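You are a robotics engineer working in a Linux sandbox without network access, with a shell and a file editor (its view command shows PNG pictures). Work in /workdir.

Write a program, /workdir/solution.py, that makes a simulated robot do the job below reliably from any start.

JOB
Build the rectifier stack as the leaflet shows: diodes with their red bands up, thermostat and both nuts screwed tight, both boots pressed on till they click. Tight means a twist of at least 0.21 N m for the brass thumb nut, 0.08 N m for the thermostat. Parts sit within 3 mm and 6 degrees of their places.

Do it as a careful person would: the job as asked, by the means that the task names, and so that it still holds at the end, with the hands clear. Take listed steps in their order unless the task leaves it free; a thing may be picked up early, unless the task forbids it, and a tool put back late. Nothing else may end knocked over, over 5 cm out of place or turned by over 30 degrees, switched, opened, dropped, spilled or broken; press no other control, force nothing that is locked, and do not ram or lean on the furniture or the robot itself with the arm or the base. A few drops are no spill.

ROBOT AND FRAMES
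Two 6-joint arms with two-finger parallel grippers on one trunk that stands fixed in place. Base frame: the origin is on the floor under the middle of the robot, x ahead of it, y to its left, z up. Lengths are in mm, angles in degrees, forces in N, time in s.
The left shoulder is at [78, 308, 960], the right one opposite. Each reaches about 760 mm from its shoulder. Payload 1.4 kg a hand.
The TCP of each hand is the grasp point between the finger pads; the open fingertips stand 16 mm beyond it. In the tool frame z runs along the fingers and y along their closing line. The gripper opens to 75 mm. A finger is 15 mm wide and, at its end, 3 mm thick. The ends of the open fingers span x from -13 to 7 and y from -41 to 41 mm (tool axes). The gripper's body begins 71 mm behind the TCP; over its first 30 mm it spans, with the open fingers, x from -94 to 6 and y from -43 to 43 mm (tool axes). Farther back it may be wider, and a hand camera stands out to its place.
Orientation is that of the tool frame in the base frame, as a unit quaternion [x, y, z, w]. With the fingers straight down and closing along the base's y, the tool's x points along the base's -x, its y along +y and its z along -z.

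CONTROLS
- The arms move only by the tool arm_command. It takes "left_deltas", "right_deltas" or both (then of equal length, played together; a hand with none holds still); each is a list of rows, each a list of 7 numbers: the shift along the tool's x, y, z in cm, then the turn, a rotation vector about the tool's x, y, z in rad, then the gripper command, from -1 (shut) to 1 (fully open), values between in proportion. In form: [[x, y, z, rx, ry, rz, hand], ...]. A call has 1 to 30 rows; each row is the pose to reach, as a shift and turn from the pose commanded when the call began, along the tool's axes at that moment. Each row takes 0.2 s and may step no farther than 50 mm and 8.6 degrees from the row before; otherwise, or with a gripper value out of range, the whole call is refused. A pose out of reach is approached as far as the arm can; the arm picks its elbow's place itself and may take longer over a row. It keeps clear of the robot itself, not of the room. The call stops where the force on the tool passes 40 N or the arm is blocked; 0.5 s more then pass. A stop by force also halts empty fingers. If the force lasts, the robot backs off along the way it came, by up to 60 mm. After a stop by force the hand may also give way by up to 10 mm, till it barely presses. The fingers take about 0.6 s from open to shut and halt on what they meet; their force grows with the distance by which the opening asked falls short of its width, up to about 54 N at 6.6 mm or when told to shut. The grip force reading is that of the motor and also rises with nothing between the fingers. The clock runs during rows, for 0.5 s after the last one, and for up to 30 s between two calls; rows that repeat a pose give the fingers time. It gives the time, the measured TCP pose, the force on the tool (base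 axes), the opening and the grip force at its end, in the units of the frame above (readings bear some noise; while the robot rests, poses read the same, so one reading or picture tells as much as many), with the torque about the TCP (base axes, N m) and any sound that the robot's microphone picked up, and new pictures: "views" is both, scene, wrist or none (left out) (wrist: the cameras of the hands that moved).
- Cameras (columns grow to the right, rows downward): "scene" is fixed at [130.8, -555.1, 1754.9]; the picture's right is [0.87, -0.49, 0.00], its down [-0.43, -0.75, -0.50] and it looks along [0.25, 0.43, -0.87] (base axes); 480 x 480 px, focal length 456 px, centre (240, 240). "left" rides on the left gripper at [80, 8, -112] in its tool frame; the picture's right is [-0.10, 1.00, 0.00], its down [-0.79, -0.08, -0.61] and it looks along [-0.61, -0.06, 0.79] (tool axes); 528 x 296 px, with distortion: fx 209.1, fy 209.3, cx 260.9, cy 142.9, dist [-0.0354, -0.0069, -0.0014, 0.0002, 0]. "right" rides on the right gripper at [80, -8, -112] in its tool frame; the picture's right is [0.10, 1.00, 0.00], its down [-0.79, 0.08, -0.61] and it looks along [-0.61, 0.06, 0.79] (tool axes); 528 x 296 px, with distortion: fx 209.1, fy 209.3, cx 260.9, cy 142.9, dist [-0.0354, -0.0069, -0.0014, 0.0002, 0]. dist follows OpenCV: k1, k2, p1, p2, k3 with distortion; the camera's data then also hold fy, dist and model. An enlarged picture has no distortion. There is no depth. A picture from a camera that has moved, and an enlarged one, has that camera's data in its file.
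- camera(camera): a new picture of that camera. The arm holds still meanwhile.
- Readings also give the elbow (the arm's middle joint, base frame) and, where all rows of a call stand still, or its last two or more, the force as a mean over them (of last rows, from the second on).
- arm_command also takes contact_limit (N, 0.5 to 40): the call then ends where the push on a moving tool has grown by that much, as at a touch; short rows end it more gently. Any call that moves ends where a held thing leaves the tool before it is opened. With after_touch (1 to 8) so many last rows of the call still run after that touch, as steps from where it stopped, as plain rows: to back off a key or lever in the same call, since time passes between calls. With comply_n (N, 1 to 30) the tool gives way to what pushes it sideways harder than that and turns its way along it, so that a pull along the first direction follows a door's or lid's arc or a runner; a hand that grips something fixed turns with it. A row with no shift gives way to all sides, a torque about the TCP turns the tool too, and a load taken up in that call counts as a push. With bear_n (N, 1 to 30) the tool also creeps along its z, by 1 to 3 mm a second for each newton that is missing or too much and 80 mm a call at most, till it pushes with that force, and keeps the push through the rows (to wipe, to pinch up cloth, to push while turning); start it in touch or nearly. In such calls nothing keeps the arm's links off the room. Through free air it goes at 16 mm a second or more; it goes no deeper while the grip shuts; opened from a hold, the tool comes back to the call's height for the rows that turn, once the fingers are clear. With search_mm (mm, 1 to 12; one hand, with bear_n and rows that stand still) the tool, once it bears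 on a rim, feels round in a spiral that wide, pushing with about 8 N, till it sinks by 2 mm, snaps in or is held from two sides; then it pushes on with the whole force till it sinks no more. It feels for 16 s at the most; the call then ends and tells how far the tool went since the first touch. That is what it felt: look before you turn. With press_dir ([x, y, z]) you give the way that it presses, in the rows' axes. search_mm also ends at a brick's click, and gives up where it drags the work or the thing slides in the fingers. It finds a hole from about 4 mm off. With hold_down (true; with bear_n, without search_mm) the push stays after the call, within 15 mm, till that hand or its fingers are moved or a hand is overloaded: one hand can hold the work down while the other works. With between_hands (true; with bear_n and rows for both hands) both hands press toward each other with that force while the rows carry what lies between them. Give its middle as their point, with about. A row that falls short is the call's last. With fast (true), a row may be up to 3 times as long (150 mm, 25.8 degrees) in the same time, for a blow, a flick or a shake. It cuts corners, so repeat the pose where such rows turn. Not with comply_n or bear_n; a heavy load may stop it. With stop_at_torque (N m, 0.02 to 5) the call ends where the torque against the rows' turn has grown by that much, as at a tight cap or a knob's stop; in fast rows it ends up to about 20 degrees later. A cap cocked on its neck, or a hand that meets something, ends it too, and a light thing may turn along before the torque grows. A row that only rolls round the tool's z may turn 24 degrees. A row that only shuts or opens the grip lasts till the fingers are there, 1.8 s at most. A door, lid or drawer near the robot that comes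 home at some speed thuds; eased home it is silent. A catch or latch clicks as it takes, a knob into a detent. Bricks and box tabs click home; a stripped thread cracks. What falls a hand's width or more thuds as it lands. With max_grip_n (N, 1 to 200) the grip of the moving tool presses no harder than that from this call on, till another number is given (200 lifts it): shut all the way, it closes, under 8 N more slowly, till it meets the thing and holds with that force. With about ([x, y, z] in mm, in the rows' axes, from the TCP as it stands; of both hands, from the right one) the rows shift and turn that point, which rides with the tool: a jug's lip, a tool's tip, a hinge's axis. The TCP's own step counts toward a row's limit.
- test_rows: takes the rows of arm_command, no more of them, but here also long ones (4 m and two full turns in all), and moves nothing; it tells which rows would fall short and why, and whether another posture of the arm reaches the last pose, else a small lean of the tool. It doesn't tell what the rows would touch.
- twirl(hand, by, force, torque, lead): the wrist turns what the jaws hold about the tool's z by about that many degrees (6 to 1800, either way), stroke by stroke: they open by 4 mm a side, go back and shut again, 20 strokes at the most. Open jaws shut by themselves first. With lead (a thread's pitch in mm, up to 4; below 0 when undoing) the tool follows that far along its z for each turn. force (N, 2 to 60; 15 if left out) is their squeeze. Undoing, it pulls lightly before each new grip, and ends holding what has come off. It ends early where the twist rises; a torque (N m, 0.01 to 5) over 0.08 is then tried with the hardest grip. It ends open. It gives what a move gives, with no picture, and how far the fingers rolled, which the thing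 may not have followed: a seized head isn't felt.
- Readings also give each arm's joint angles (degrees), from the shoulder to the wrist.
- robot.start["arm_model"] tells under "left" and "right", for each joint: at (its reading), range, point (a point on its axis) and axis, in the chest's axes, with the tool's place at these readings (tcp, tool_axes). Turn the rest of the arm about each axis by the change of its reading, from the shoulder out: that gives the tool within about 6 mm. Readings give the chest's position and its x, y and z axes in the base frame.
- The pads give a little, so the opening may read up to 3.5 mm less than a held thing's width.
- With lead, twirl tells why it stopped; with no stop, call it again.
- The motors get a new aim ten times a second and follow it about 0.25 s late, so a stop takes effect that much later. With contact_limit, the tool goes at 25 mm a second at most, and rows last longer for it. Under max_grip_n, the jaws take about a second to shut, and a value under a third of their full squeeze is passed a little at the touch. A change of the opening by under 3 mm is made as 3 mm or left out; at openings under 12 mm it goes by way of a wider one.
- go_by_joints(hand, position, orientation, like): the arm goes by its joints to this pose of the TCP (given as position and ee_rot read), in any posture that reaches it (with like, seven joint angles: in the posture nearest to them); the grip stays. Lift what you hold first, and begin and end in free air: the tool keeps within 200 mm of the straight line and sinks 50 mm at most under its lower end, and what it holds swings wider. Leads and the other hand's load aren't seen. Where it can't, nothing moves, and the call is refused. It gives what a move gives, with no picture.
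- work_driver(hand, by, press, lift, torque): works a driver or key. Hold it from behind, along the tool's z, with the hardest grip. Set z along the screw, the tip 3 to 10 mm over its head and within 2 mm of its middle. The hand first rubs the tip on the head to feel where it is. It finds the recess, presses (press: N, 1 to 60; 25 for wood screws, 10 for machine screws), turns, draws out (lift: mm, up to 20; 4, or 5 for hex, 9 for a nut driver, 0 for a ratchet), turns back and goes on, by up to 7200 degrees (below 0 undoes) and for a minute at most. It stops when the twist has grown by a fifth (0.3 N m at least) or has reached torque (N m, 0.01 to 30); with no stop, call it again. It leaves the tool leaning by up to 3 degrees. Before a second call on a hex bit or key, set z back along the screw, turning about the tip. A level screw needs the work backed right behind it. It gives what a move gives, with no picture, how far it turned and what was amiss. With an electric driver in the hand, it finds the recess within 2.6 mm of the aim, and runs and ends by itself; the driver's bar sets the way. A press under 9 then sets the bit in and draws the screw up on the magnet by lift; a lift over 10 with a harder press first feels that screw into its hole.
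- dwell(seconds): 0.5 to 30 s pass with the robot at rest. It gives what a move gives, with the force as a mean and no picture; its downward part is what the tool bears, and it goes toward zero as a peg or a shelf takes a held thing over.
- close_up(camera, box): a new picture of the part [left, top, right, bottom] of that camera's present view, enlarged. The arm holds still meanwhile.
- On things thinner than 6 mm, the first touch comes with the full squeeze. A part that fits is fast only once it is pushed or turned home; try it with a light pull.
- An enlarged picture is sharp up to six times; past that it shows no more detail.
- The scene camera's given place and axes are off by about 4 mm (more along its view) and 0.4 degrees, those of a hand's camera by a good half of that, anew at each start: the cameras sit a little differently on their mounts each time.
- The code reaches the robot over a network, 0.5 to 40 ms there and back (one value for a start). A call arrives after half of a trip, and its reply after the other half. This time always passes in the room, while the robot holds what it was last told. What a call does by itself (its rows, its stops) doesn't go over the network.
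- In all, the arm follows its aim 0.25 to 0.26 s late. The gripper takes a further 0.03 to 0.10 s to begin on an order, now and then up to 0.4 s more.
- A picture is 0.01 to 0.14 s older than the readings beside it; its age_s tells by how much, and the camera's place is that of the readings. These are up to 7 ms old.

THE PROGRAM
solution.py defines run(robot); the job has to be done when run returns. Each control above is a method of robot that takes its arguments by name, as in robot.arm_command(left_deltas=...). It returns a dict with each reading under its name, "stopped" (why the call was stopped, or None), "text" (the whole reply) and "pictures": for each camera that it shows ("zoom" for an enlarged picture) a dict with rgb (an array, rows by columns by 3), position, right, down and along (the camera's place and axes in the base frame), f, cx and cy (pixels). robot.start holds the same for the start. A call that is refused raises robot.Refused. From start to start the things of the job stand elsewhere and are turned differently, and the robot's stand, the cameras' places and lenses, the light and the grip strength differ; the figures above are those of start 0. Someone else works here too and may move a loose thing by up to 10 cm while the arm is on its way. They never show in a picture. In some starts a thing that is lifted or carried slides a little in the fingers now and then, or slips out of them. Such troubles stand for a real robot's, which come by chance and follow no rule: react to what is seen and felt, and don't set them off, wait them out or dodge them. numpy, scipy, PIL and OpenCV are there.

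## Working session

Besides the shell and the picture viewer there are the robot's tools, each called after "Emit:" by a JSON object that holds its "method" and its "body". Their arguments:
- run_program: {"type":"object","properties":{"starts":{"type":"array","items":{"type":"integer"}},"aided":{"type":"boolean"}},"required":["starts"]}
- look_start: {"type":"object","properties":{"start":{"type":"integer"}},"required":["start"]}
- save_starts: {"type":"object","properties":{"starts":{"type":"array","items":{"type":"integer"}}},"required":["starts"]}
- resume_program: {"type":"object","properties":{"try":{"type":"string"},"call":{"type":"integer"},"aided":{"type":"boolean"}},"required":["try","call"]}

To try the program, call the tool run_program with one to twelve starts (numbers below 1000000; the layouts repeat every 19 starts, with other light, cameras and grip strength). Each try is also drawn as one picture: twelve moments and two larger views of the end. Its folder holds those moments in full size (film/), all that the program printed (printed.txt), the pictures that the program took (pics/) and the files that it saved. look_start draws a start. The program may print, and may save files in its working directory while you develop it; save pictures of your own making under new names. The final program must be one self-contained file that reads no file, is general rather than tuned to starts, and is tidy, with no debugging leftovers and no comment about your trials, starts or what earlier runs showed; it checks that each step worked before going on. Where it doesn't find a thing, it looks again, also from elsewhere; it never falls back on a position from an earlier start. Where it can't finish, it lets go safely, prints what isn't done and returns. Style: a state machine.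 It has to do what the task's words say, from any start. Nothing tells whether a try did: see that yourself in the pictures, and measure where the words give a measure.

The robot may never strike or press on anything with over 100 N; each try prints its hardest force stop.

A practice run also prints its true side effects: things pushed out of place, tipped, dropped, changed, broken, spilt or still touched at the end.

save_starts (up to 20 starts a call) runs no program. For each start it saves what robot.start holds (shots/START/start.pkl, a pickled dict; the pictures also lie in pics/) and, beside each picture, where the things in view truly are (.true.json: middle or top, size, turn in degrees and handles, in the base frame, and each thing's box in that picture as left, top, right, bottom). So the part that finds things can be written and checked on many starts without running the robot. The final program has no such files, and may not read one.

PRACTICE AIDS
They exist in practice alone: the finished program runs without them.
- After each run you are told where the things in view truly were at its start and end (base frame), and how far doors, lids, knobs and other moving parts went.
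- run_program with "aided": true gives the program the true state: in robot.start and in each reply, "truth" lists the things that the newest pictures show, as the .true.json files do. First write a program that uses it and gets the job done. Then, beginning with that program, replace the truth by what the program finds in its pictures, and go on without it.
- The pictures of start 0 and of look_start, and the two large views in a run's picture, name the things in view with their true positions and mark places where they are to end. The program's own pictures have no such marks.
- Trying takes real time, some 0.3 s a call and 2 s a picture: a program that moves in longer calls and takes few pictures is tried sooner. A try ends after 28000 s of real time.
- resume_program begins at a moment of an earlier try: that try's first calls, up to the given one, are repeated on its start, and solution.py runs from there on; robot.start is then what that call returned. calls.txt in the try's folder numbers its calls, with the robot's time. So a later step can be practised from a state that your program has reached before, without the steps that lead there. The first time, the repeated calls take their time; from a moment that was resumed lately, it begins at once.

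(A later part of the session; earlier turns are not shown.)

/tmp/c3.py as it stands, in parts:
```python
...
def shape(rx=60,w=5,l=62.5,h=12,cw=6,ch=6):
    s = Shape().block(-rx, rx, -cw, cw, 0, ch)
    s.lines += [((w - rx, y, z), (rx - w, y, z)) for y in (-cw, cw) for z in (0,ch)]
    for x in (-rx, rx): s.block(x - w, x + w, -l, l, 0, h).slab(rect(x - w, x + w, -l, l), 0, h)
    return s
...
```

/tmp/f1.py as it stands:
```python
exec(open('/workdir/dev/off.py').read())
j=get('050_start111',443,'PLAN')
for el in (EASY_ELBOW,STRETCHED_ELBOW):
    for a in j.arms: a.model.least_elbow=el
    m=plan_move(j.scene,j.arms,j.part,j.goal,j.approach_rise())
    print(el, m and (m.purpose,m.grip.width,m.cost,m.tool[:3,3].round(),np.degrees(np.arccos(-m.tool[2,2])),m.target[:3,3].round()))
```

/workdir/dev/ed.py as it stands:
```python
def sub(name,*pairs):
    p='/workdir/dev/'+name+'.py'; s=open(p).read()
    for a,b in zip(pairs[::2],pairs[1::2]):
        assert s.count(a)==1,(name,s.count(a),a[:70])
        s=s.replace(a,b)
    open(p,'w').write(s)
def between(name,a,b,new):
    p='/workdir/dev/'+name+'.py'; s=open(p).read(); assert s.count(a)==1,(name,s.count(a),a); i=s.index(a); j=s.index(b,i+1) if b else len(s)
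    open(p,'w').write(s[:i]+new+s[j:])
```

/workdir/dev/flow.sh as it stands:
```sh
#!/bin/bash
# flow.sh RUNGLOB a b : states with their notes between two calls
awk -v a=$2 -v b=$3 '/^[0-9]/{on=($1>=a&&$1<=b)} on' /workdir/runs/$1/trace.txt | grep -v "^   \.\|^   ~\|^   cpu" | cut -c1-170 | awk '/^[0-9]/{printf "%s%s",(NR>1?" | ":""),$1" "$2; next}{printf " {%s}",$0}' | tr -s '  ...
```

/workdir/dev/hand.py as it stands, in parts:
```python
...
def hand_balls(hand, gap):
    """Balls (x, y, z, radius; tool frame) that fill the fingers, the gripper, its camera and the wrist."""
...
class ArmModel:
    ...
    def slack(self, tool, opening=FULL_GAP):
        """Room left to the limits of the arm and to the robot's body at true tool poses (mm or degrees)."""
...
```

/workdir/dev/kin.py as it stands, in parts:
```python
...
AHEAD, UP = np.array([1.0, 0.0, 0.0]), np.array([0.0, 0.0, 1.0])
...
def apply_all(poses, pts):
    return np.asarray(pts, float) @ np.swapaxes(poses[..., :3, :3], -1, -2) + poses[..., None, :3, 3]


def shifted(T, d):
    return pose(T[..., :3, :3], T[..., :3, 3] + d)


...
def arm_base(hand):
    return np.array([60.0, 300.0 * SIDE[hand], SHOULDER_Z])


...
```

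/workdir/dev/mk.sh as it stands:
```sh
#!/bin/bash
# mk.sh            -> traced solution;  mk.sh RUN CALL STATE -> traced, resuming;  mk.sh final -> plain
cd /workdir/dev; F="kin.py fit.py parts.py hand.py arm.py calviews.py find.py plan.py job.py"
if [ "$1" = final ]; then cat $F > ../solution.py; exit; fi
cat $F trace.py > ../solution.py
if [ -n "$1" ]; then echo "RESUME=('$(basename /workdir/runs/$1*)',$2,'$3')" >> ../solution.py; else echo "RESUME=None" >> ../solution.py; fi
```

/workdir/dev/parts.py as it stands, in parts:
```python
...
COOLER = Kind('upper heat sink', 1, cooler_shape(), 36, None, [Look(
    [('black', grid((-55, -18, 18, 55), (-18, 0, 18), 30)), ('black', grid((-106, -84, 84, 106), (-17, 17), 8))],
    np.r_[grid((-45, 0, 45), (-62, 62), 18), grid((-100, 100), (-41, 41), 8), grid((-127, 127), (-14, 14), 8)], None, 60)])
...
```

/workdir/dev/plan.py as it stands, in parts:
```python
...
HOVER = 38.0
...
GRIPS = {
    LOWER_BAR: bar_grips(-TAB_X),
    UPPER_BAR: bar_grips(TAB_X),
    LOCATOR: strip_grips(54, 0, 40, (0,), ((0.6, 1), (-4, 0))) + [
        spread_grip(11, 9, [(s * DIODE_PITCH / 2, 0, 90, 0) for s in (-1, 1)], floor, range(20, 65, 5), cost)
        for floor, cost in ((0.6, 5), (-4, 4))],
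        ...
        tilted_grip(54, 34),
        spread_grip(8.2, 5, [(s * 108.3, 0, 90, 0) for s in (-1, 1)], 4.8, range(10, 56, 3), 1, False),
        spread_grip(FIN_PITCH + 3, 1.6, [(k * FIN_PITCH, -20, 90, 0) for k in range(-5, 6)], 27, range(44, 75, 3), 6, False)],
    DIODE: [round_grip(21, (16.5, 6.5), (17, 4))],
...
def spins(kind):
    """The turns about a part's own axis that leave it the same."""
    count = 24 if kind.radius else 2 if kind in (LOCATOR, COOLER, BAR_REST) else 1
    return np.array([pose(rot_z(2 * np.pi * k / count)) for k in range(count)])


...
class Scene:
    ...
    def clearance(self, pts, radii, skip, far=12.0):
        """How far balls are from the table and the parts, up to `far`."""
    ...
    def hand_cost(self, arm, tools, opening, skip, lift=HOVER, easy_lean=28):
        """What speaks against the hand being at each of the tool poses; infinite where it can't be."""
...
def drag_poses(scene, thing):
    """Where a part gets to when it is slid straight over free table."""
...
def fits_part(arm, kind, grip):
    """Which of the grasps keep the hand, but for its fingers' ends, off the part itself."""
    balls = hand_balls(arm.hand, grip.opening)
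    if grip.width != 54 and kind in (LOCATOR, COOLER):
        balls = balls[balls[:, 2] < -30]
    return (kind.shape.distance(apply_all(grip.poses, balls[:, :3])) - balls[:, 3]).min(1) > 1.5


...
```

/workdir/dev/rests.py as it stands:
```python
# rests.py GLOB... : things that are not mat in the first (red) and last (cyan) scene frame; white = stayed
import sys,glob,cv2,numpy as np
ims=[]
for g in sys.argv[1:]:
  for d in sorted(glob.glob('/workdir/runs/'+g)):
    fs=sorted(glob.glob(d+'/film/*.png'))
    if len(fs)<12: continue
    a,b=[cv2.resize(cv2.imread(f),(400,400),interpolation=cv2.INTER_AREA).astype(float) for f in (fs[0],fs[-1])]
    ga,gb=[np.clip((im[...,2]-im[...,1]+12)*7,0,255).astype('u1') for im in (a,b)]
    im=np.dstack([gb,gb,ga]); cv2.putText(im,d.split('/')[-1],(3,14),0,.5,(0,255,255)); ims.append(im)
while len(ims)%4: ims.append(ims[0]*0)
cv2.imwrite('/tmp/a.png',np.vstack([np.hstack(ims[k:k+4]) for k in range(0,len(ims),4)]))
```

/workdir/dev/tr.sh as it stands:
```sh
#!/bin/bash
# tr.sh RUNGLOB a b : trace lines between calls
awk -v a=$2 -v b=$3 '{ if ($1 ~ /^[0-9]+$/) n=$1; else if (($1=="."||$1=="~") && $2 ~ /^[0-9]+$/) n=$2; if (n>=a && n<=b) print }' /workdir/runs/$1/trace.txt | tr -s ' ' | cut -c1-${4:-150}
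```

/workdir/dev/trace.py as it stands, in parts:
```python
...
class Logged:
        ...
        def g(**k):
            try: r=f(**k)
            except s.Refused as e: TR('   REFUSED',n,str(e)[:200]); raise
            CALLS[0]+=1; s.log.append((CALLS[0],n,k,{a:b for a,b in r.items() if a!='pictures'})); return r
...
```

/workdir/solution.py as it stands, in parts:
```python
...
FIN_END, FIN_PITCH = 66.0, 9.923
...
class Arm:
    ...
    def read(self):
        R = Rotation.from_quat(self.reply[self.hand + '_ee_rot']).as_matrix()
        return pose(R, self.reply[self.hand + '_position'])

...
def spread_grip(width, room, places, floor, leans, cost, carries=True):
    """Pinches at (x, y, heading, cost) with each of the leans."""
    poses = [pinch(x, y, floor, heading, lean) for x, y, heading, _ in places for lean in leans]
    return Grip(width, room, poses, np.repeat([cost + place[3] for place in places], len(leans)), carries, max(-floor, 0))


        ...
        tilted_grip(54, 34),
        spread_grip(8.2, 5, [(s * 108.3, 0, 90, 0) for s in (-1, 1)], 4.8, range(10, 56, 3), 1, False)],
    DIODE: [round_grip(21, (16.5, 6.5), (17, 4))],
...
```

```bash
cd /workdir/dev; cat >> /tmp/f1.py <<'E'
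arm=j.arms[0]; g=GRIPS[COOLER][-1]
tools=((j.part.T@spins(COOLER))[:,None]@g.poses).reshape(-1,4,4)
sl=arm.model.slack(tools,g.opening); sl2=arm.model.slack(shifted(tools,HOVER*UP),g.opening)
k=np.argsort(-np.minimum(sl,sl2))[:8]
print(sl[k].round(1),sl2[k].round(1),np.degrees(np.arccos(-tools[k,2,2])).round(),tools[k,:3,3].round())
print(j.scene.hand_cost(arm,tools[k],g.opening,[j.part]))
print(fits_part(arm,COOLER,g).mean(), len(drag_poses(j.scene,j.part)))
print(arm_base('left'))
E
python3 /tmp/f1.py; grep -n "def slack" -A28 kin.py
```

```text
0.6108652381980153 None
0.4188790204786391 None
[32.3 32.1 31.8 31.7 31.4 31.4 30.9 30.4] [38.6 38.4 38.1 37.8 37.6 37.8 37.4 36.9] [74. 74. 74. 71. 71. 74. 74. 74.] [[793. 336. 768.]
 [793. 346. 768.]
 [793. 356. 768.]
 [793. 336. 768.]
 [793. 346. 768.]
 [793. 366. 768.]
 [792. 375. 768.]
 [792. 385. 768.]]
[inf inf inf inf inf inf inf inf]
1.0 53
[ 60. 300. 960.]
```

```bash
cd /workdir/dev; cat >> /tmp/f1.py <<'E'
balls=hand_balls(arm.hand,g.opening); T=tools[k]
pts=apply_all(T,balls[:,:3]); room=j.scene.clearance(pts,balls[:,3],[j.part])
print(room.min(1).round(1), balls[room.argmin(1)].round())
ok=np.minimum(sl,sl2)>1
pts=apply_all(tools[ok],balls[:,:3]); room=j.scene.clearance(pts,balls[:,3],[j.part])
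print(ok.sum(), sorted(set(np.degrees(np.arccos(-tools[ok,2,2])).round())), room.min(1).max())
print(j.scene.hand_cost(arm,tools,g.opening,[j.part]).min())
E
python3 /tmp/f1.py | tail -14; cat kin.py | sed -n 60,149p
```

```text
 [792. 385. 768.]]
[inf inf inf inf inf inf inf inf]
1.0 53
[ 60. 300. 960.]
[-25.8 -25.8 -25.8 -18.  -18.  -25.8 -25.8 -25.8] [[  83.    8. -116.   16.]
 [  83.    8. -116.   16.]
 [  83.    8. -116.   16.]
 [  83.    8. -116.   16.]
 [  83.    8. -116.   16.]
 [  83.    8. -116.   16.]
 [  83.    8. -116.   16.]
 [  83.    8. -116.   16.]]
26 [np.float64(68.0), np.float64(71.0), np.float64(74.0)] -10.106033719569155
inf
def inv(T):
    return pose(T[:3, :3].T, -T[:3, :3].T @ T[:3, 3])


def apply(T, pts):
    return np.asarray(pts, float) @ T[:3, :3].T + T[:3, 3]


def apply_all(poses, pts):
    return np.asarray(pts, float) @ np.swapaxes(poses[..., :3, :3], -1, -2) + poses[..., None, :3, 3]


def shifted(T, d):
    return pose(T[..., :3, :3], T[..., :3, 3] + d)


DOWN = np.diag([-1.0, 1.0, -1.0])


def tool_rot(heading, lean=0.0, roll=0.0):
    """Fingers down, the camera looking along `heading`; `lean` tips the fingers that way."""
    return rot_z(heading) @ rot_y(-lean) @ rot_x(roll) @ DOWN


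# -------------------------------------------------------------- kinematics

SIDE = {'left': 1.0, 'right': -1.0}
SHOULDER_Z = 960.0
UPPER_ARM = 264.0
FOREARM = float(np.hypot(245.0, 60.0))
FOREARM_BEND = float(np.arctan2(60.0, 245.0))
JOINT_LOW = np.radians([-148, -88, 2, -88, 2, -118])
JOINT_HIGH = np.radians([173, 118, 175, 88, 178, 118])
WRIST_IN_TOOL = np.array([-44.0, 0.0, -166.3])


def arm_base(hand):
    return np.array([60.0, 300.0 * SIDE[hand], SHOULDER_Z])


def reach(hand, point):
    """How far a point is from an arm's axis."""
    return np.linalg.norm((point - arm_base(hand))[..., :2], axis=-1)


def arm_chain(hand, q):
    """Joint points, joint axes and the tool's pose for six joint angles."""
    s = SIDE[hand]
    offsets = ((0, 0, 0), (20, 0, 0), (0, 0, 264), (245, 0, 60), (0, 0, -74), (0, 0, -35.3))
    own_axes = np.array([(0, 0, -s), (0, 1, 0), (0, 1, 0), (0, 1, 0), (s, 0, 0), (0, 0, s)])
    turns = rot((q - np.radians([0, 0, 90, 90, 90, 0]))[..., None] * own_axes)
    R, p = np.eye(3), arm_base(hand)
    points, axes = [], []
    for k in range(6):
        p = p + R @ offsets[k]
        points.append(p)
        axes.append(R @ own_axes[k])
        R = R @ turns[..., k, :, :]
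    return points, axes, pose(R @ DOWN, p + R @ [-44.0, 0, -131.0])


def solve_arm(hand, T):
    """Joint angles (elbow up) for tool poses; the elbow is straight for those out of reach."""
    s = SIDE[hand]
    wrist = T[..., :3, :3] @ WRIST_IN_TOOL + T[..., :3, 3] - arm_base(hand)
    azimuth = np.arctan2(wrist[..., 1], wrist[..., 0])
    c, n = np.cos(azimuth)[..., None], np.sin(azimuth)[..., None]
    R = T[..., :3, :3] @ DOWN
    ahead, across = c * R[..., 0, :] + n * R[..., 1, :], c * R[..., 1, :] - n * R[..., 0, :]
    pitch = np.arctan2(ahead[..., 2], R[..., 2, 2])
    roll = -np.arcsin(np.clip(across[..., 2], -1, 1))
    spin = np.arctan2(across[..., 0], across[..., 1])
    r = np.hypot(wrist[..., 0], wrist[..., 1]) - 20 + 74 * np.sin(pitch)
    z = wrist[..., 2] + 74 * np.cos(pitch)
    d = np.hypot(r, z)
    elbow = np.arccos(np.clip((d * d - UPPER_ARM ** 2 - FOREARM ** 2) / (2 * UPPER_ARM * FOREARM), -1, 1))
    q2 = np.arctan2(r, z) - np.arctan2(FOREARM * np.sin(elbow), UPPER_ARM + FOREARM * np.cos(elbow))
    q3 = elbow + FOREARM_BEND
    return np.stack([-s * azimuth, q2, q3, pitch - q2 - q3 + np.pi, np.pi / 2 + s * roll, s * spin], -1)


def blend(A, B, t):
    """The pose at share t of the straight way from A to B."""
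    return pose(A[:3, :3] @ rot(t * rotvec(A[:3, :3].T @ B[:3, :3])), A[:3, 3] + t * (B[:3, 3] - A[:3, 3]))


def apart(A, B):
    """Distance (mm) and angle (degrees) between two poses."""
    cos = (np.trace(A[:3, :3].T @ B[:3, :3]) - 1) / 2
    return np.linalg.norm(A[:3, 3] - B[:3, 3]), np.degrees(np.arccos(np.clip(cos, -1, 1)))
```

```bash
cd /workdir/dev; python3 - <<'E'
exec(open('ed.py').read())
sub('plan',"""range(10, 56, 3), 1, False),
        spread_grip(FIN_PITCH + 3, 1.6, [(k * FIN_PITCH, -20, 90, 0) for k in range(-5, 6)], 27, range(44, 75, 3), 6, False)],""","""range(10, 56, 3), 1, False)],""")
E
./mk.sh; python3 -c "import ast;ast.parse(open('/workdir/solution.py').read())"
```

```text
(no output)
```

Emit:
{"method": "run_program", "body": {"starts": [209,215,220,227]}}

```text
start 209: the program ran to its end; ended at 2224 s after 1049 calls; force stops 0; side effects: none; picture: runs/052_start209/film.png
truly, at the start (base frame, mm): lower heat sink middle [509.0, 70.0, 785.0], turned -99.0 degrees; lower bus bar middle [552.0, 395.0, 752.0], turned -90.0 degrees; upper bus bar middle [527.0, -205.0, 748.0], turned 154.0 degrees; diode locator middle [681.0, 70.0, 745.0], turned -82.0 degrees; disc diode middle [420.0, 355.0, 740.0], turned -126.0 degrees; disc diode middle [347.0, 439.0, 740.0], turned 25.0 degrees; disc diode middle [352.0, 165.0, 740.0], turned -121.0 degrees; upper heat sink middle [767.0, 454.0, 748.0], turned 18.0 degrees; stud sleeve middle [405.0, -368.0, 748.0], turned 154.0 degrees; insulating collar middle [358.0, 25.0, 734.0], turned -57.0 degrees; thrust washer middle [539.0, -370.0, 743.0], turned -89.0 degrees; stud sleeve middle [257.0, -198.0, 748.0], turned -51.0 degrees; insulating collar middle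 [473.0, -398.0, 734.0], turned -167.0 degrees; thrust washer middle [591.0, -369.0, 743.0], turned -89.0 degrees; blue terminal boot middle [333.0, 511.0, 739.0], turned -55.0 degrees; red terminal boot middle [341.0, 361.0, 739.0], turned 105.0 degrees
truly, at the end (base frame, mm): lower heat sink middle [406.0, 47.0, 785.0], turned -60.0 degrees; lower bus bar middle [377.0, 31.0, 785.0], turned -60.0 degrees; upper bus bar middle [377.0, 31.0, 809.0], turned -60.0 degrees; diode locator middle [407.0, 47.0, 782.0], turned 120.0 degrees; disc diode middle [407.0, 46.0, 789.0], turned -140.0 degrees; disc diode middle [380.0, 93.0, 789.0], turned -7.0 degrees; disc diode middle [434.0, 1.0, 789.0], turned -121.0 degrees; upper heat sink middle [406.0, 47.0, 821.0], turned -60.0 degrees; stud sleeve middle [455.0, -37.0, 793.0], turned -139.0 degrees; insulating collar middle [357.0, 131.0, 817.0], turned -61.0 degrees; thrust washer middle [358.0, 131.0, 822.0], turned 71.0 degrees; stud sleeve middle [357.0, 131.0, 793.0], turned 19.0 degrees; insulating collar middle [455.0, -37.0, 816.0], turned -158.0 degrees; thrust washer middle [455.0, -37.0, 822.0], turned 27.0 degrees; blue terminal boot middle [311.0, 57.0, 791.0], turned -142.0 degrees; red terminal boot middle [367.0, -40.0, 814.0], turned -177.0 degrees
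The rectifier stack is built.

start 215: the program ran to its end; ended at 2154 s after 1060 calls; force stops 0; side effects: none; picture: runs/052_start215/film.png
truly, at the start (base frame, mm): lower heat sink middle [575.0, 157.0, 785.0], turned 91.0 degrees; lower bus bar middle [613.0, 437.0, 752.0], turned -85.0 degrees; upper bus bar middle [399.0, -175.0, 740.0], turned 81.0 degrees; diode locator middle [710.0, 147.0, 745.0], turned -87.0 degrees; disc diode middle [331.0, 290.0, 740.0], turned -56.0 degrees; disc diode middle [419.0, 351.0, 740.0], turned -91.0 degrees; disc diode middle [313.0, 598.0, 740.0], turned 60.0 degrees; upper heat sink middle [735.0, 443.0, 748.0], turned -90.0 degrees; stud sleeve middle [474.0, 170.0, 748.0], turned -161.0 degrees; insulating collar middle [656.0, -6.0, 734.0], turned 113.0 degrees; thrust washer middle [539.0, -308.0, 743.0], turned -101.0 degrees; stud sleeve middle [783.0, -276.0, 748.0], turned 130.0 degrees; insulating collar middle [410.0, 123.0, 734.0], turned 8.0 degrees; thrust washer middle [590.0, -318.0, 743.0], turned -101.0 degrees; blue terminal boot middle [649.0, 591.0, 739.0], turned -141.0 degrees; red terminal boot middle [426.0, 554.0, 739.0], turned 90.0 degrees
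truly, at the end (base frame, mm): lower heat sink middle [341.0, 78.0, 785.0], turned 87.0 degrees; lower bus bar middle [374.0, 75.0, 785.0], turned 87.0 degrees; upper bus bar middle [374.0, 75.0, 809.0], turned 87.0 degrees; diode locator middle [340.0, 77.0, 782.0], turned -93.0 degrees; disc diode middle [340.0, 77.0, 789.0], turned -29.0 degrees; disc diode middle [342.0, 130.0, 789.0], turned -64.0 degrees; upper heat sink middle [341.0, 77.0, 821.0], turned 87.0 degrees; stud sleeve middle [336.0, -20.0, 793.0], turned 121.0 degrees; thrust washer middle [336.0, -19.0, 822.0], turned -149.0 degrees; stud sleeve middle [346.0, 174.0, 793.0], turned 166.0 degrees; insulating collar middle [345.0, 175.0, 816.0], turned 63.0 degrees; thrust washer middle [346.0, 175.0, 822.0], turned -48.0 degrees; blue terminal boot middle [415.0, 17.0, 791.0], turned -75.0 degrees; red terminal boot middle [422.0, 129.0, 814.0], turned 75.0 degrees; brass thumb nut middle [336.0, -19.0, 831.0], turned -86.0 degrees; brass thumb nut middle [346.0, 175.0, 830.0], turned 11.0 degrees
The rectifier stack is built.

start 220: the program ran to its end; ended at 1925 s after 934 calls; force stops 0; side effects: none; picture: runs/052_start220/film.png
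truly, at the start (base frame, mm): lower heat sink middle [513.0, 81.0, 785.0], turned 87.0 degrees; lower bus bar middle [555.0, 384.0, 752.0], turned -90.0 degrees; upper bus bar middle [566.0, -373.0, 746.0], turned -6.0 degrees; diode locator middle [654.0, 60.0, 745.0], turned -84.0 degrees; disc diode middle [664.0, 253.0, 740.0], turned 150.0 degrees; disc diode middle [378.0, 343.0, 740.0], turned 82.0 degrees; disc diode middle [416.0, 259.0, 740.0], turned -7.0 degrees; upper heat sink middle [724.0, 506.0, 748.0], turned 107.0 degrees; stud sleeve middle [521.0, -78.0, 748.0], turned 149.0 degrees; insulating collar middle [354.0, -31.0, 734.0], turned -173.0 degrees; thrust washer middle [466.0, -411.0, 743.0], turned -62.0 degrees; stud sleeve middle [328.0, 29.0, 748.0], turned -17.0 degrees; thrust washer middle [512.0, -386.0, 743.0], turned -62.0 degrees; blue terminal boot middle [480.0, 573.0, 739.0], turned 138.0 degrees; red terminal boot middle [466.0, 509.0, 739.0], turned 19.0 degrees; brass thumb nut middle [288.0, -56.0, 737.0], turned -108.0 degrees
truly, at the end (base frame, mm): lower heat sink middle [363.0, 35.0, 785.0], turned 148.0 degrees; lower bus bar middle [380.0, 64.0, 785.0], turned 148.0 degrees; upper bus bar middle [380.0, 64.0, 809.0], turned 148.0 degrees; diode locator middle [362.0, 35.0, 782.0], turned 148.0 degrees; disc diode middle [406.0, 7.0, 789.0], turned 64.0 degrees; disc diode middle [361.0, 35.0, 789.0], turned -41.0 degrees; upper heat sink middle [362.0, 34.0, 821.0], turned -32.0 degrees; stud sleeve middle [444.0, -17.0, 793.0], turned 159.0 degrees; insulating collar middle [444.0, -17.0, 817.0], turned 149.0 degrees; thrust washer middle [281.0, 87.0, 822.0], turned 96.0 degrees; stud sleeve middle [280.0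, 87.0, 793.0], turned -89.0 degrees; thrust washer middle [444.0, -17.0, 822.0], turned 7.0 degrees; blue terminal boot middle [451.0, 72.0, 791.0], turned 86.0 degrees; red terminal boot middle [356.0, 131.0, 814.0], turned 85.0 degrees; brass thumb nut middle [445.0, -17.0, 831.0], turned -145.0 degrees; brass thumb nut middle [281.0, 87.0, 830.0], turned 64.0 degrees
The rectifier stack is built.

start 227: the program ran to its end; ended at 1710 s after 825 calls; force stops 0; side effects: none; picture: runs/052_start227/film.png
truly, at the start (base frame, mm): lower heat sink middle [511.0, 97.0, 785.0], turned -85.0 degrees; lower bus bar middle [370.0, 486.0, 740.0], turned -19.0 degrees; upper bus bar middle [658.0, -244.0, 751.0], turned -134.0 degrees; diode locator middle [655.0, 100.0, 745.0], turned -96.0 degrees; disc diode middle [563.0, 547.0, 740.0], turned -28.0 degrees; disc diode middle [377.0, 171.0, 740.0], turned 83.0 degrees; disc diode middle [354.0, 268.0, 740.0], turned -109.0 degrees; upper heat sink middle [722.0, 471.0, 748.0], turned 74.0 degrees; stud sleeve middle [371.0, -11.0, 748.0], turned -170.0 degrees; insulating collar middle [320.0, 46.0, 734.0], turned 121.0 degrees; thrust washer middle [418.0, -298.0, 743.0], turned -126.0 degrees; stud sleeve middle [298.0, -368.0, 748.0], turned -85.0 degrees; insulating collar middle [474.0, -93.0, 734.0], turned -10.0 degrees; thrust washer middle [460.0, -329.0, 743.0], turned -126.0 degrees; blue terminal boot middle [267.0, 616.0, 739.0], turned -72.0 degrees; red terminal boot middle [281.0, 310.0, 739.0], turned 64.0 degrees
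truly, at the end (base frame, mm): lower heat sink middle [416.0, 132.0, 785.0], turned -56.0 degrees; lower bus bar middle [388.0, 113.0, 785.0], turned -57.0 degrees; upper bus bar middle [388.0, 114.0, 809.0], turned -56.0 degrees; diode locator middle [415.0, 132.0, 782.0], turned -56.0 degrees; disc diode middle [444.0, 89.0, 789.0], turned -83.0 degrees; disc diode middle [386.0, 176.0, 789.0], turned 26.0 degrees; disc diode middle [416.0, 133.0, 789.0], turned -166.0 degrees; upper heat sink middle [416.0, 131.0, 821.0], turned -56.0 degrees; stud sleeve middle [362.0, 212.0, 793.0], turned -135.0 degrees; insulating collar middle [362.0, 213.0, 817.0], turned 61.0 degrees; thrust washer middle [362.0, 213.0, 822.0], turned -126.0 degrees; insulating collar middle [470.0, 52.0, 816.0], turned -25.0 degrees; thrust washer middle [470.0, 51.0, 822.0], turned -109.0 degrees; blue terminal boot middle [320.0, 135.0, 791.0], turned 158.0 degrees; red terminal boot middle [383.0, 43.0, 814.0], turned -158.0 degrees; brass thumb nut middle [361.0, 212.0, 831.0], turned 170.0 degrees
The rectifier stack is built.
```

```bash
cd /workdir/dev; ./sum.sh '052*'; for r in 209 215 220 227; do echo == $r; grep -n "PUT_BACK\|bar rest" ../runs/052_start$r/trace.txt | cut -c1-150 | head -30; done; python3 rests.py '052*'
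```

```text
== 052_start209
  230 thermostat: 97SURVE 97rel 113rel 127TOW 139rel 144INSPx 144dra !a part slipped out of the fingers 150RECOV 159rel taps2
  326 lower bar: 284dra
  389 locator: 326SEARC 331dra 344rel
  450 diode: taps4
  654 upper bar: 458GRASx !the upper bar does not go on 546RECOV !a part slipped out of the fingers 618RECOV CHECK0.61 193 [3.1 -1.2 8.7] 9.4 16.0 NOT CHECK0.65 199 [-0.57 -0.68 7.9] 11.3 16.0 NOT 626VERIx taps5
  710 upper heat sink: 654dra 670rel
  730 collar: taps2
  754 collar: taps2
  776 washer: taps2
  797 washer: taps2
  871 nut: 797rel
  995 blue boot: CHECK0.87 143 [-0.40 0.87 0.99] -3.7 0.27
  1046 red boot: 997INSPx 997rel CHECK0.82 131 [-0.97 0.24 0.01] -3.9 0.30
  END 1049 cpu 323.9
== 052_start215
  238 thermostat: 95rel 111rel 128rel 144TOW 156TOW 168rel
  310 sleeve: 261rel CHECK0.36 112 [-0.18 -0.56 0.87] -0.29 0.20
  353 lower bar: 310dra
  420 locator: 353SEARC 360dra 376rel
  684 upper heat sink: 501dra 519dra 535dra 551dra 567SURVE 610dra 627dra 643rel
  728 collar: 684rel taps2
  748 collar: taps2
  770 washer: taps2
  792 washer: taps2
  937 nut: 847rel taps2
  1015 blue boot: 958rel 961INSPx 961rel CHECK0.82 131 [-0.52 1.6 -0.45] -4.4 0.14
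  1057 red boot: CHECK0.88 127 [-0.72 0.35 0.62] -4.2 0.74 taps3
  END 1060 cpu 308.8
== 052_start220
  220 thermostat: MISSING [collar] 95rel 111rel 127TOW 139TOW 149rel 155INSPx 155rel
  323 lower bar: 270dra
  387 locator: 323SEARC 328dra 342rel
  408 diode: taps3
  427 diode: taps2
  550 upper heat sink: 473dra 479INSPx 479dra 494dra 510rel
  573 collar: taps2
  640 collar: 573SURVE taps2
  661 washer: taps2
  682 washer: taps2
  745 nut: taps2
  813 nut: CHECK0.62 141 [-0.94 -4.0 8.8] 2.3 0.13 NOT
  901 blue boot: 837rel CHECK0.90 161 [1.1 -0.16 1.4] -3.3 0.57
  931 red boot: CHECK0.91 135 [1.0 0.16 0.89] -3.7 0.56
  END 934 cpu 306.3
== 052_start227
  203 thermostat: 96SURVE 96rel 111rel 125TOW 135rel
  330 locator: 283rel
  429 upper bar: 383rel
  486 upper heat sink: 429dra 445rel
  507 collar: taps2
  529 collar: taps2
  553 washer: taps2
  574 washer: taps2
  643 nut: 574rel
  791 blue boot: 737rel CHECK0.83 151 [0.19 1.2 1.8] -3.7 0.13
  822 red boot: CHECK0.85 154 [-0.63 1.2 1.2] -3.2 0.32
  END 825 cpu 229.2
== 209
336:326 PUT_BACK 
338:326 SEARCH bar rest
340:331 PLAN bar rest
341:331 PUT_BACK bar rest
344:331 INSPECT bar rest
347:333 GRASP bar rest
351:336 DRAG bar rest
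355:339 SEARCH bar rest
357:344 PLAN bar rest
358:344 PUT_BACK bar rest
== 215
366:353 PUT_BACK 
368:353 SEARCH bar rest
370:360 PLAN bar rest
371:360 PUT_BACK bar rest
374:360 INSPECT bar rest
377:362 GRASP bar rest
382:366 DRAG bar rest
386:369 SEARCH bar rest
388:376 PLAN bar rest
389:376 PUT_BACK bar rest
== 220
330:323 PUT_BACK 
332:323 SEARCH bar rest
334:328 PLAN bar rest
335:328 PUT_BACK bar rest
338:328 INSPECT bar rest
341:330 GRASP bar rest
346:334 DRAG bar rest
350:337 SEARCH bar rest
352:342 PLAN bar rest
353:342 PUT_BACK bar rest
== 227
```

View /tmp/a.png

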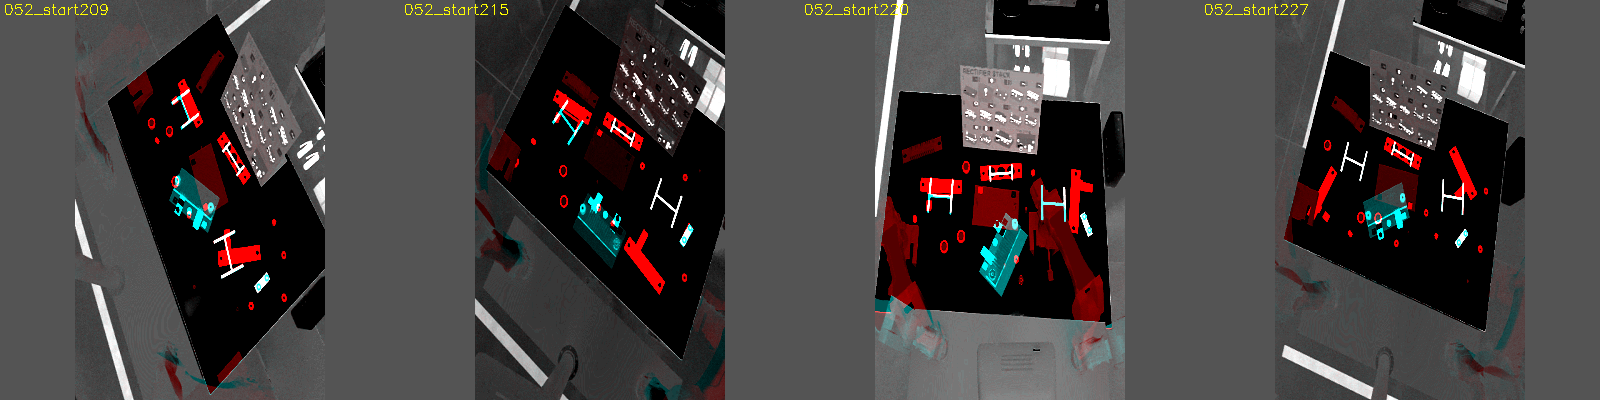

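```bash
cd /workdir/dev; ./tr.sh '052*215' 305 377 200 | tac | awk '!/~/ || !s[$2 $3]++' | tac | grep -v "insert\|lower z\|hover\|wiggle\|align" | head -70; ls ../runs/052_start215/ | grep '^o03[5-7]'; grep -n "def find_bar_rest" -A25 find.py
```

```text
 . 305 l rise z 872.1 lag [0.43 -0.21 -1.3] [0.30 0.00 -0.00] F [-1 0 -2] tq -0.04 gap 23.2 
305 VERIFY sleeve
 ~ 307 look_at_base 0.79/0.80 n315 d [0.37 0.40 1.2] r [-0.01 -0.00 0.11]
 ~ 307 look_at_seat 0.41/0.41 n92 d [0.91 -0.43 -0.60] r [-0.04 -0.45 0.00]
 CHECK 0.36 112 [-0.18 -0.56 0.87] -0.29 0.20 
 ~ 310 look_at_base 0.76/0.76 n281 d [-0.55 -0.52 0.66] r [-0.01 0.14 -0.15]
 ~ 310 look_at_seat 0.68/0.69 n97 d [0.45 -0.36 -0.14] r [-0.24 -0.19 0.00]
 CHECK 0.68 97 [-0.34 -0.42 0.52] -0.14 0.26 
310 CHOOSE_PART 
310 PLAN lower bar
 move drag left lean 25 w 30 cost 14.8 from [650 435 741] r 605 to [534 404 741]
310 INSPECT lower bar
 ~ 313 look_at 0.85/0.86 n330 d [0.67 -2.7 0.51] r [-0.21 1.1 0.01]
313 GRASP lower bar
 . 314 l grasp z 761.3 lag [0.44 -0.96 2.0] [-0.00 -0.40 -0.40] F [0 0 0] tq 0.01 gap 41.9 
 . 315 l grasp z 753.4 lag [0.72 -0.41 -0.24] [-0.00 0.10 -0.10] F [8 4 -2] tq 0.04 gap 41.9 
 . 316 l grip z 752.1 lag [-0.58 -0.21 -1.5] [-0.00 0.10 -0.10] F [4 1 0] tq 0.01 gap 29.8 
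316 DRAG lower bar
 . 317 l drag z 753.2 lag [3.8 1.1 0.46] [0.40 -0.90 0.60] F [4 0 0] tq 0.08 gap 29.8 
 . 318 l grip z 752.4 lag [1.3 -0.47 -0.24] [-0.00 -0.20 0.50] F [-1 0 -1] tq 0.03 gap 41.9 
 . 319 l rise z 790.0 lag [0.14 0.67 -0.67] [-0.10 0.10 0.10] F [4 1 -2] tq 0.07 gap 41.9 
319 SEARCH lower bar
 at [538 406 744] 0.78
324 PLAN lower bar
 move build left lean 9 w 50 cost 1.4 from [538 406 744] r 490 to [340 75 775]
324 INSPECT lower bar
 ~ 327 look_at 0.85/0.86 n211 d [1.4 -1.5 -0.96] r [-0.07 -0.38 -0.11]
327 GRASP lower bar
 . 328 l grasp z 758.6 lag [-0.63 -0.18 0.05] [0.00 0.00 -0.10] F [-1 0 1] tq -0.03 gap 64.2 
 . 329 l grasp z 754.6 lag [-0.43 0.03 1.1] [0.10 0.10 0.00] F [-3 0 1] tq 0.01 gap 64.2 
 . 330 l grip z 754.6 lag [-0.53 -0.07 1.1] [0.10 0.20 0.10] F [-4 -2 0] tq 0.00 gap 49.6 
 . 331 l rise z 778.5 lag [-0.85 -0.36 -5.0] [-0.00 0.50 0.00] F [0 0 -6] tq -0.01 gap 49.6 
331 CARRY lower bar
 ~ 332 look_in_hand 0.88/0.88 n165 d [-0.90 0.08 0.49] r [-0.00 0.05 0.16]
334 ALIGN lower bar
 ~ 336 look_at_base 0.93/0.93 n121 d [0.79 1.2 1.2] r [0.11 0.06 0.19]
 ~ 336 look_in_hand 0.80/0.80 n160 d [0.07 -0.05 -0.03] r [-0.01 -0.17 0.03]
336 INSERT lower bar
 ~ 339 look_in_hand 0.79/0.79 n159 d [-0.08 0.03 -0.03] r [0.03 0.02 -0.01]
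340 ALIGN lower bar
 ~ 342 look_at_base 0.91/0.92 n102 d [-0.02 0.21 1.4] r [0.02 -0.04 0.05]
 ~ 342 look_in_hand 0.77/0.77 n160 d [0.01 0.01 -0.00] r [-0.01 -0.00 -0.00]
342 INSERT lower bar
 ~ 346 look_in_hand 0.80/0.80 n159 d [-0.05 -0.02 0.03] r [0.01 0.13 0.00]
346 LOWER lower bar
 . 350 l grip z 794.1 lag [-0.11 0.05 0.60] [-0.00 0.10 -0.10] F [-2 2 0] tq 0.00 gap 59.8 
 . 351 l rise z 853.2 lag [-0.24 -0.93 -0.88] [0.10 0.10 -0.20] F [0 0 -1] tq 0.03 gap 59.8 
351 VERIFY lower bar
 ~ 353 look_at_base 0.88/0.88 n142 d [0.58 0.83 1.3] r [0.03 0.13 0.08]
 ~ 353 look_at_seat 0.89/0.90 n209 d [-0.64 -0.36 0.22] r [-0.04 0.02 -0.33]
 CHECK 0.89 209 [-0.39 0.65 1.6] 0.29 0.15 
353 CHOOSE_PART 
353 PUT_BACK 
 rest []
353 SEARCH bar rest
 at [527 409 732] 0.82
360 PLAN bar rest
360 PUT_BACK bar rest
 rest [[[527, 409, 732], [95, 1]]]
 move drag left lean 14 w 11.2 cost 0.17 from [527 409 732] r 479 to [619 432 731]
360 INSPECT bar rest
 ~ 362 look_at 0.55/0.56 n344 d [1.3 0.33 -3.9] r [0.11 0.72 0.04]
362 GRASP bar rest
 . 363 l grasp z 752.0 lag [0.37 -0.18 1.3] [0.00 -0.10 -0.20] F [-1 1 2] tq 0.02 gap 27.0 
 . 364 l grasp z 747.1 lag [0.66 -0.24 2.9] [0.10 -0.10 -0.20] F [-2 0 6] tq 0.00 gap 27.0 
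 . 365 l grasp z 746.2 lag [0.37 -0.04 4.5] [0.10 -0.10 -0.10] F [-1 1 10] tq 0.00 gap 27.0 
 . 366 l grip z 746.2 lag [0.87 -0.94 4.5] [-0.10 -0.10 0.00] F [-2 0 11] tq 0.02 gap 11.2 
366 DRAG bar rest
 . 367 l drag z 747.2 lag [0.02 -1.4 0.53] [-0.00 -0.00 0.00] F [-6 -1 1] tq 0.04 gap 11.2 
 . 368 l grip z 747.4 lag [0.12 -1.9 0.73] [-0.00 -0.00 0.00] F [-2 0 1] tq 0.00 gap 27.0 
o0353_look_at_base.jpg
o0353_look_at_seat.jpg
o0362_look_at.jpg
o0379_look_at.jpg
285:def find_bar_rest(views, bar):
286-    """The pose of the rest under a bar, from views in which the parts are blocked out; None if there is none."""
287-    if apply(bar.T, grid((-113, 113), (-25, 25), 0))[:, 2].max() < TABLE_Z + 6:
288-        return None
289-    look, cover = BAR_REST.looks[0], [(bar.kind.shape, bar.T)]
290-    frames = Chart(views, bar.middle[:2] - 230, bar.middle[:2] + 230, 4).candidates(look, 4)
291-    rests = [fit_thing(views, BAR_REST, look, frame, cover, 8, (0, -8, 8)) for _, frame in frames]
292-    rest = max(filter(None, rests), key=lambda rest: rest.quality, default=None)
293-    return rest.T if rest and rest.quality > 0.35 else None
294-
295-
296-def levelled(T, point=(0, 0, PLATE_Z)):
297-    """The base's pose stood flat on the table, with one of its points kept in place as seen from above."""
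298-    R = rot_z(np.arctan2(T[1, 0], T[0, 0]))
299-    return pose(R, np.r_[(apply(T, point) - R @ point)[:2], TABLE_Z])
300-
301-
302-def find_base(views, others=()):
303-    """The base's pose from views of the table, which may be some centimetres off; None if it doesn't show."""
304-    chart, best = Chart(views, MAP_LOW, MAP_HIGH, 6), (0.42, None)
305-    labels = (('blue', circle(8, PLATE_Z, 8, -88, -53)), ('red', circle(8, PLATE_Z, 8, 88, -53)))
306-    for _, frame in chart.candidates(BASE.looks[0], 3):
307-        for view in best_views(views, apply(frame, BASE.looks[0].halo), (), 3):
308-            for T in (frame, frame @ pose(rot_z(np.pi))):
309-                top = apply(T, [0, 0, PLATE_Z])
310-                reach = 40 * view.f / np.linalg.norm(top - view.eye)
```

```bash
cd /workdir/dev; ./tr.sh '052*215' 367 379 200 | head -22; cat rests.py; ls ../runs/052_start215/film; ./flow.sh '052*215' 495 690 | head -60
```

```text
 . 367 l drag z 747.2 lag [0.02 -1.4 0.53] [-0.00 -0.00 0.00] F [-6 -1 1] tq 0.04 gap 11.2 
 . 368 l grip z 747.4 lag [0.12 -1.9 0.73] [-0.00 -0.00 0.00] F [-2 0 1] tq 0.00 gap 27.0 
 . 369 l rise z 781.5 lag [0.55 -0.76 -3.2] [-0.10 0.10 0.10] F [1 0 -2] tq 0.01 gap 27.0 
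369 SEARCH bar rest
 at [618 429 731] 0.74
376 PLAN bar rest
376 PUT_BACK bar rest
 rest [[[618, 429, 731], [3, 1]]]
376 CHOOSE_PART 
376 PLAN locator
 move relay left lean 44 w 11 cost 14.2 from [709 143 743] r 667 to [505 340 730]
376 INSPECT locator
 ~ 379 look_at 0.89/0.90 n293 d [3.0 -0.84 -2.6] r [0.13 0.31 0.06]
379 GRASP locator
# rests.py GLOB... : things that are not mat in the first (red) and last (cyan) scene frame; white = stayed
import sys,glob,cv2,numpy as np
ims=[]
for g in sys.argv[1:]:
  for d in sorted(glob.glob('/workdir/runs/'+g)):
    fs=sorted(glob.glob(d+'/film/*.png'))
    if len(fs)<12: continue
    a,b=[cv2.resize(cv2.imread(f),(400,400),interpolation=cv2.INTER_AREA).astype(float) for f in (fs[0],fs[-1])]
    ga,gb=[np.clip((im[...,2]-im[...,1]+12)*7,0,255).astype('u1') for im in (a,b)]
    im=np.dstack([gb,gb,ga]); cv2.putText(im,d.split('/')[-1],(3,14),0,.5,(0,255,255)); ims.append(im)
while len(ims)%4: ims.append(ims[0]*0)
cv2.imwrite('/tmp/a.png',np.vstack([np.hstack(ims[k:k+4]) for k in range(0,len(ims),4)]))
00_0s.png
01_52s.png
02_107s.png
03_189s.png
04_312s.png
05_491s.png
06_761s.png
07_989s.png
08_1233s.png
09_1442s.png
10_1775s.png
11_2154s.png
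496 LOWER | 499 VERIFY {CHECK 0.83 184 [0.06 0.43 0.11] -0.17 0.07 } | 501 CHOOSE_PART | 501 PLAN {move drag left lean 49 w 8.2 cost 143.3 from [738 437 731] r 691 to [718 403 731]} | 501 INSPECT | 506 GRASP | 509 DRAG | 512 SEARCH {at [720 411 731] 0.69} | 519 PLAN {move drag left lean 45 w 8.2 cost 140.7 from [720 411 731] r 669 to [710 394 731]} | 519 INSPECT | 522 GRASP | 525 DRAG | 528 SEARCH {at [712 402 731] 0.71} | 535 PLAN {move drag left lean 42 w 8.2 cost 138.5 from [712 402 731] r 660 to [702 384 731]} | 535 INSPECT | 538 GRASP | 541 DRAG | 544 SEARCH {at [705 393 732] 0.70} | 551 PLAN {move drag left lean 38 w 8.2 cost 135.9 from [705 393 732] r 651 to [691 379 732]} | 551 INSPECT | 554 GRASP | 557 DRAG | 560 SEARCH {at [696 384 730] 0.80} | 567 PLAN | 567 SURVEY {found lowerh[340,76]0.00 locato[340,76]0.87 upperb[340,76]0.83 thermo[393,73]0.80 diode[340,76]0.75 diode[338,23]0.74 sleeve[346,173]0.68 sleeve[335,-21]0.64 diode[343} | 610 SITE_BASE {base [340 76 730] 87.0 None} | 610 CHOOSE_PART | 610 PLAN {move drag left lean 36 w 8.2 cost 22.6 from [693 384 732] r 638 to [677 326 732]} | 610 INSPECT | 614 GRASP | 617 DRAG | 620 SEARCH {at [682 335 731] 0.77} | 627 PLAN {move drag left lean 36 w 8.2 cost 19.7 from [682 335 731] r 623 to [668 321 731]} | 627 INSPECT | 630 GRASP | 633 DRAG | 636 SEARCH {at [673 327 730] 0.78} | 643 PLAN {move relay left lean 25 w 57 cost 12.0 from [673 327 730] r 614 to [455 365 730]} | 643 INSPECT | 646 GRASP | 650 CARRY | 651 SET_DOWN | 658 PLAN {move build left lean 10 w 54 cost 0.22 from [455 365 731] r 400 to [340 76 803]} | 658 INSPECT | 660 GRASP | 664 CARRY | 667 ALIGN | 669 INSERT | 673 ALIGN | 675 INSERT | 679 LOWER | 682 VERIFY {CHECK 0.83 611 [-1.3 0.19 1.2] -0.19 0.13 } | 684 CHOOSE_PART | 684 PLAN {move relay right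 lean 45 w 28 cost 7.4 from [654 -11 730] r 661 to [490 120 730]} | 684 INSPECT
```

```bash
cd /workdir/dev; python3 - <<'E'
import cv2,glob,numpy as np
fs=sorted(glob.glob('/workdir/runs/052_start215/film/*.png'))
ims=[cv2.imread(f) for f in fs]; print(ims[0].shape)
h=ims[0].shape[0]; s=h/400
out=[cv2.resize(im[int(40*s):int(200*s),int(100*s):int(260*s)],(400,400),interpolation=cv2.INTER_CUBIC) for im in (ims[0],ims[4],ims[5],ims[6],ims[7],ims[8],ims[9],ims[11])]
cv2.imwrite('/tmp/a.png',np.vstack([np.hstack(out[:4]),np.hstack(out[4:])]))
E
```

```text
(400, 640, 3)
```

View /tmp/a.png

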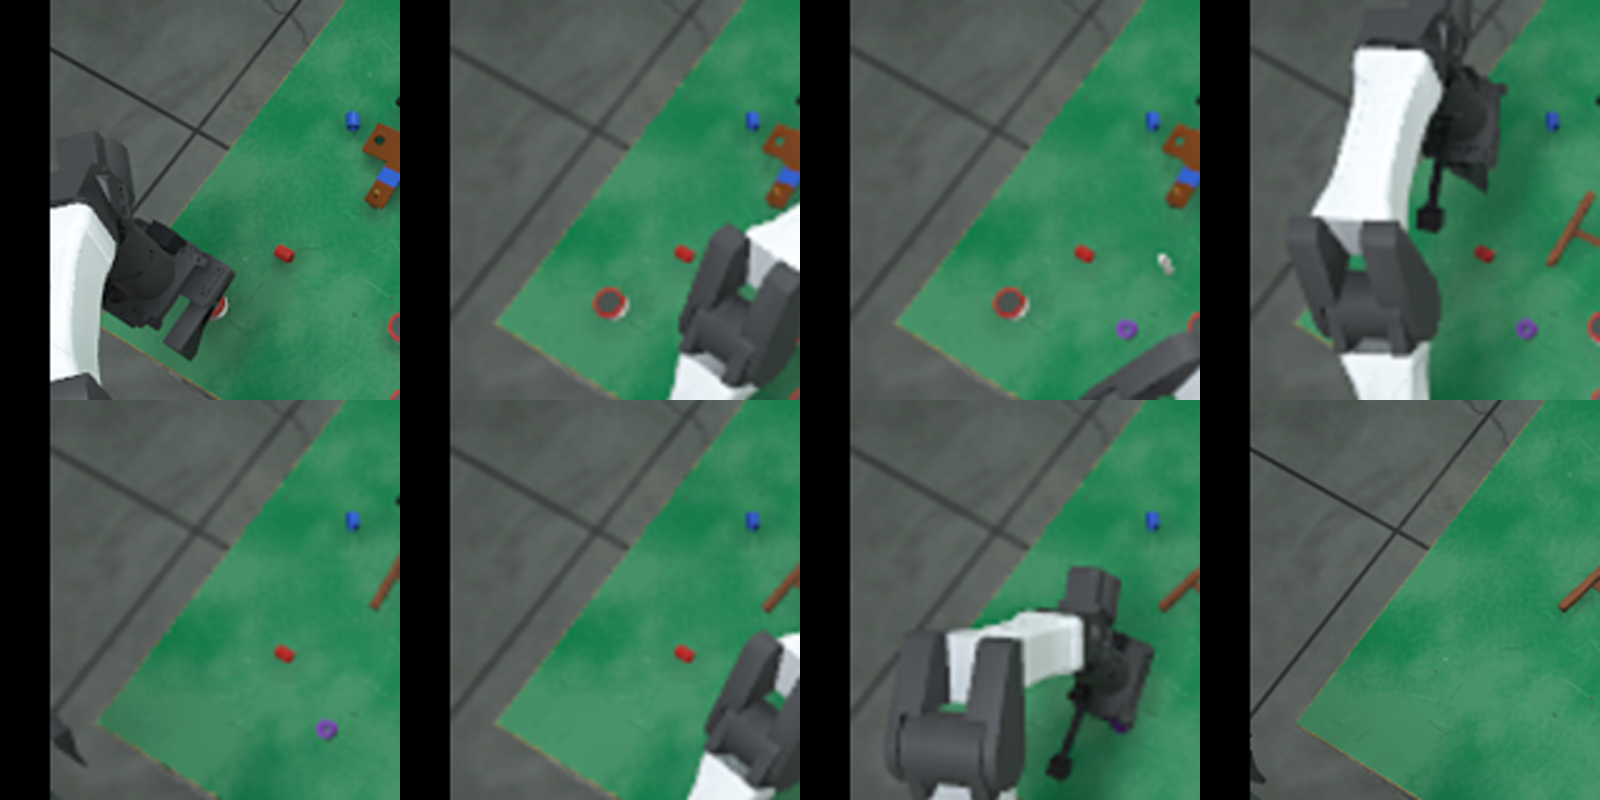

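```bash
cd /workdir/dev; python3 - <<'E'
import cv2,glob,numpy as np
fs=sorted(glob.glob('/workdir/runs/052_start215/film/*.png'))
ims=[cv2.imread(f) for f in fs]
out=[cv2.resize(im[30:200,210:380],(400,400),interpolation=cv2.INTER_CUBIC) for im in (ims[0],ims[7],ims[8],ims[11])]
cv2.imwrite('/tmp/a.png',np.hstack(out))
E
./tr.sh '052*215' 501 645 200 | grep "drag z\|grip z" | cut -c1-130
```

```text
 . 509 l grip z 750.4 lag [3.3 -0.27 3.1] [0.30 -0.90 -0.20] F [3 0 2] tq 0.00 gap 7.8 
 . 510 l drag z 751.9 lag [2.9 5.6 1.00] [1.1 -0.90 0.40] F [8 2 0] tq -0.06 gap 7.8 
 . 511 l grip z 751.3 lag [2.3 7.8 0.40] [1.3 -0.80 0.60] F [1 1 0] tq 0.00 gap 18.6 
 . 525 l grip z 750.6 lag [2.2 -0.49 3.2] [-0.30 -0.40 0.20] F [-4 -1 2] tq 0.03 gap 7.8 
 . 526 l drag z 752.0 lag [3.2 4.2 0.90] [0.70 -0.80 0.30] F [8 1 -3] tq -0.09 gap 7.8 
 . 527 l grip z 751.4 lag [2.8 5.7 0.40] [0.90 -0.70 0.50] F [-1 0 0] tq 0.02 gap 18.6 
 . 541 l grip z 751.2 lag [2.5 -0.01 3.3] [0.30 -1.1 -0.00] F [-4 0 2] tq -0.02 gap 7.8 
 . 542 l drag z 752.4 lag [3.7 4.6 0.73] [0.90 -0.80 0.10] F [5 2 0] tq -0.06 gap 7.8 
 . 543 l grip z 751.5 lag [3.3 5.6 -0.17] [1.1 -0.80 0.20] F [2 0 0] tq 0.00 gap 18.6 
 . 557 l grip z 751.6 lag [2.0 0.37 3.2] [0.30 -0.40 -0.00] F [-4 0 2] tq 0.07 gap 7.8 
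 . 558 l drag z 752.8 lag [3.5 2.8 0.63] [0.70 -1.0 -0.30] F [6 1 0] tq -0.06 gap 7.8 
 . 559 l grip z 752.2 lag [3.3 3.2 0.03] [0.80 -1.0 -0.30] F [0 0 0] tq 0.01 gap 18.6 
 . 617 l grip z 751.8 lag [2.9 0.59 3.0] [0.20 -0.80 0.10] F [2 0 3] tq 0.04 gap 7.8 
 . 618 l drag z 752.3 lag [3.3 6.4 0.14] [1.5 -0.70 0.30] F [-6 3 0] tq -0.06 gap 7.8 
 . 619 l grip z 752.6 lag [3.4 6.5 0.44] [1.8 -0.80 0.40] F [2 0 0] tq -0.04 gap 18.6 
 . 633 l grip z 751.5 lag [1.6 -0.28 2.7] [0.10 -0.40 -0.10] F [-4 0 2] tq -0.09 gap 7.8 
 . 634 l drag z 752.8 lag [3.8 3.8 0.79] [1.2 -0.90 -0.30] F [8 0 -1] tq -0.08 gap 7.8 
 . 635 l grip z 752.4 lag [4.1 3.6 0.39] [1.2 -1.0 -0.40] F [3 0 0] tq -0.01 gap 18.6 
```

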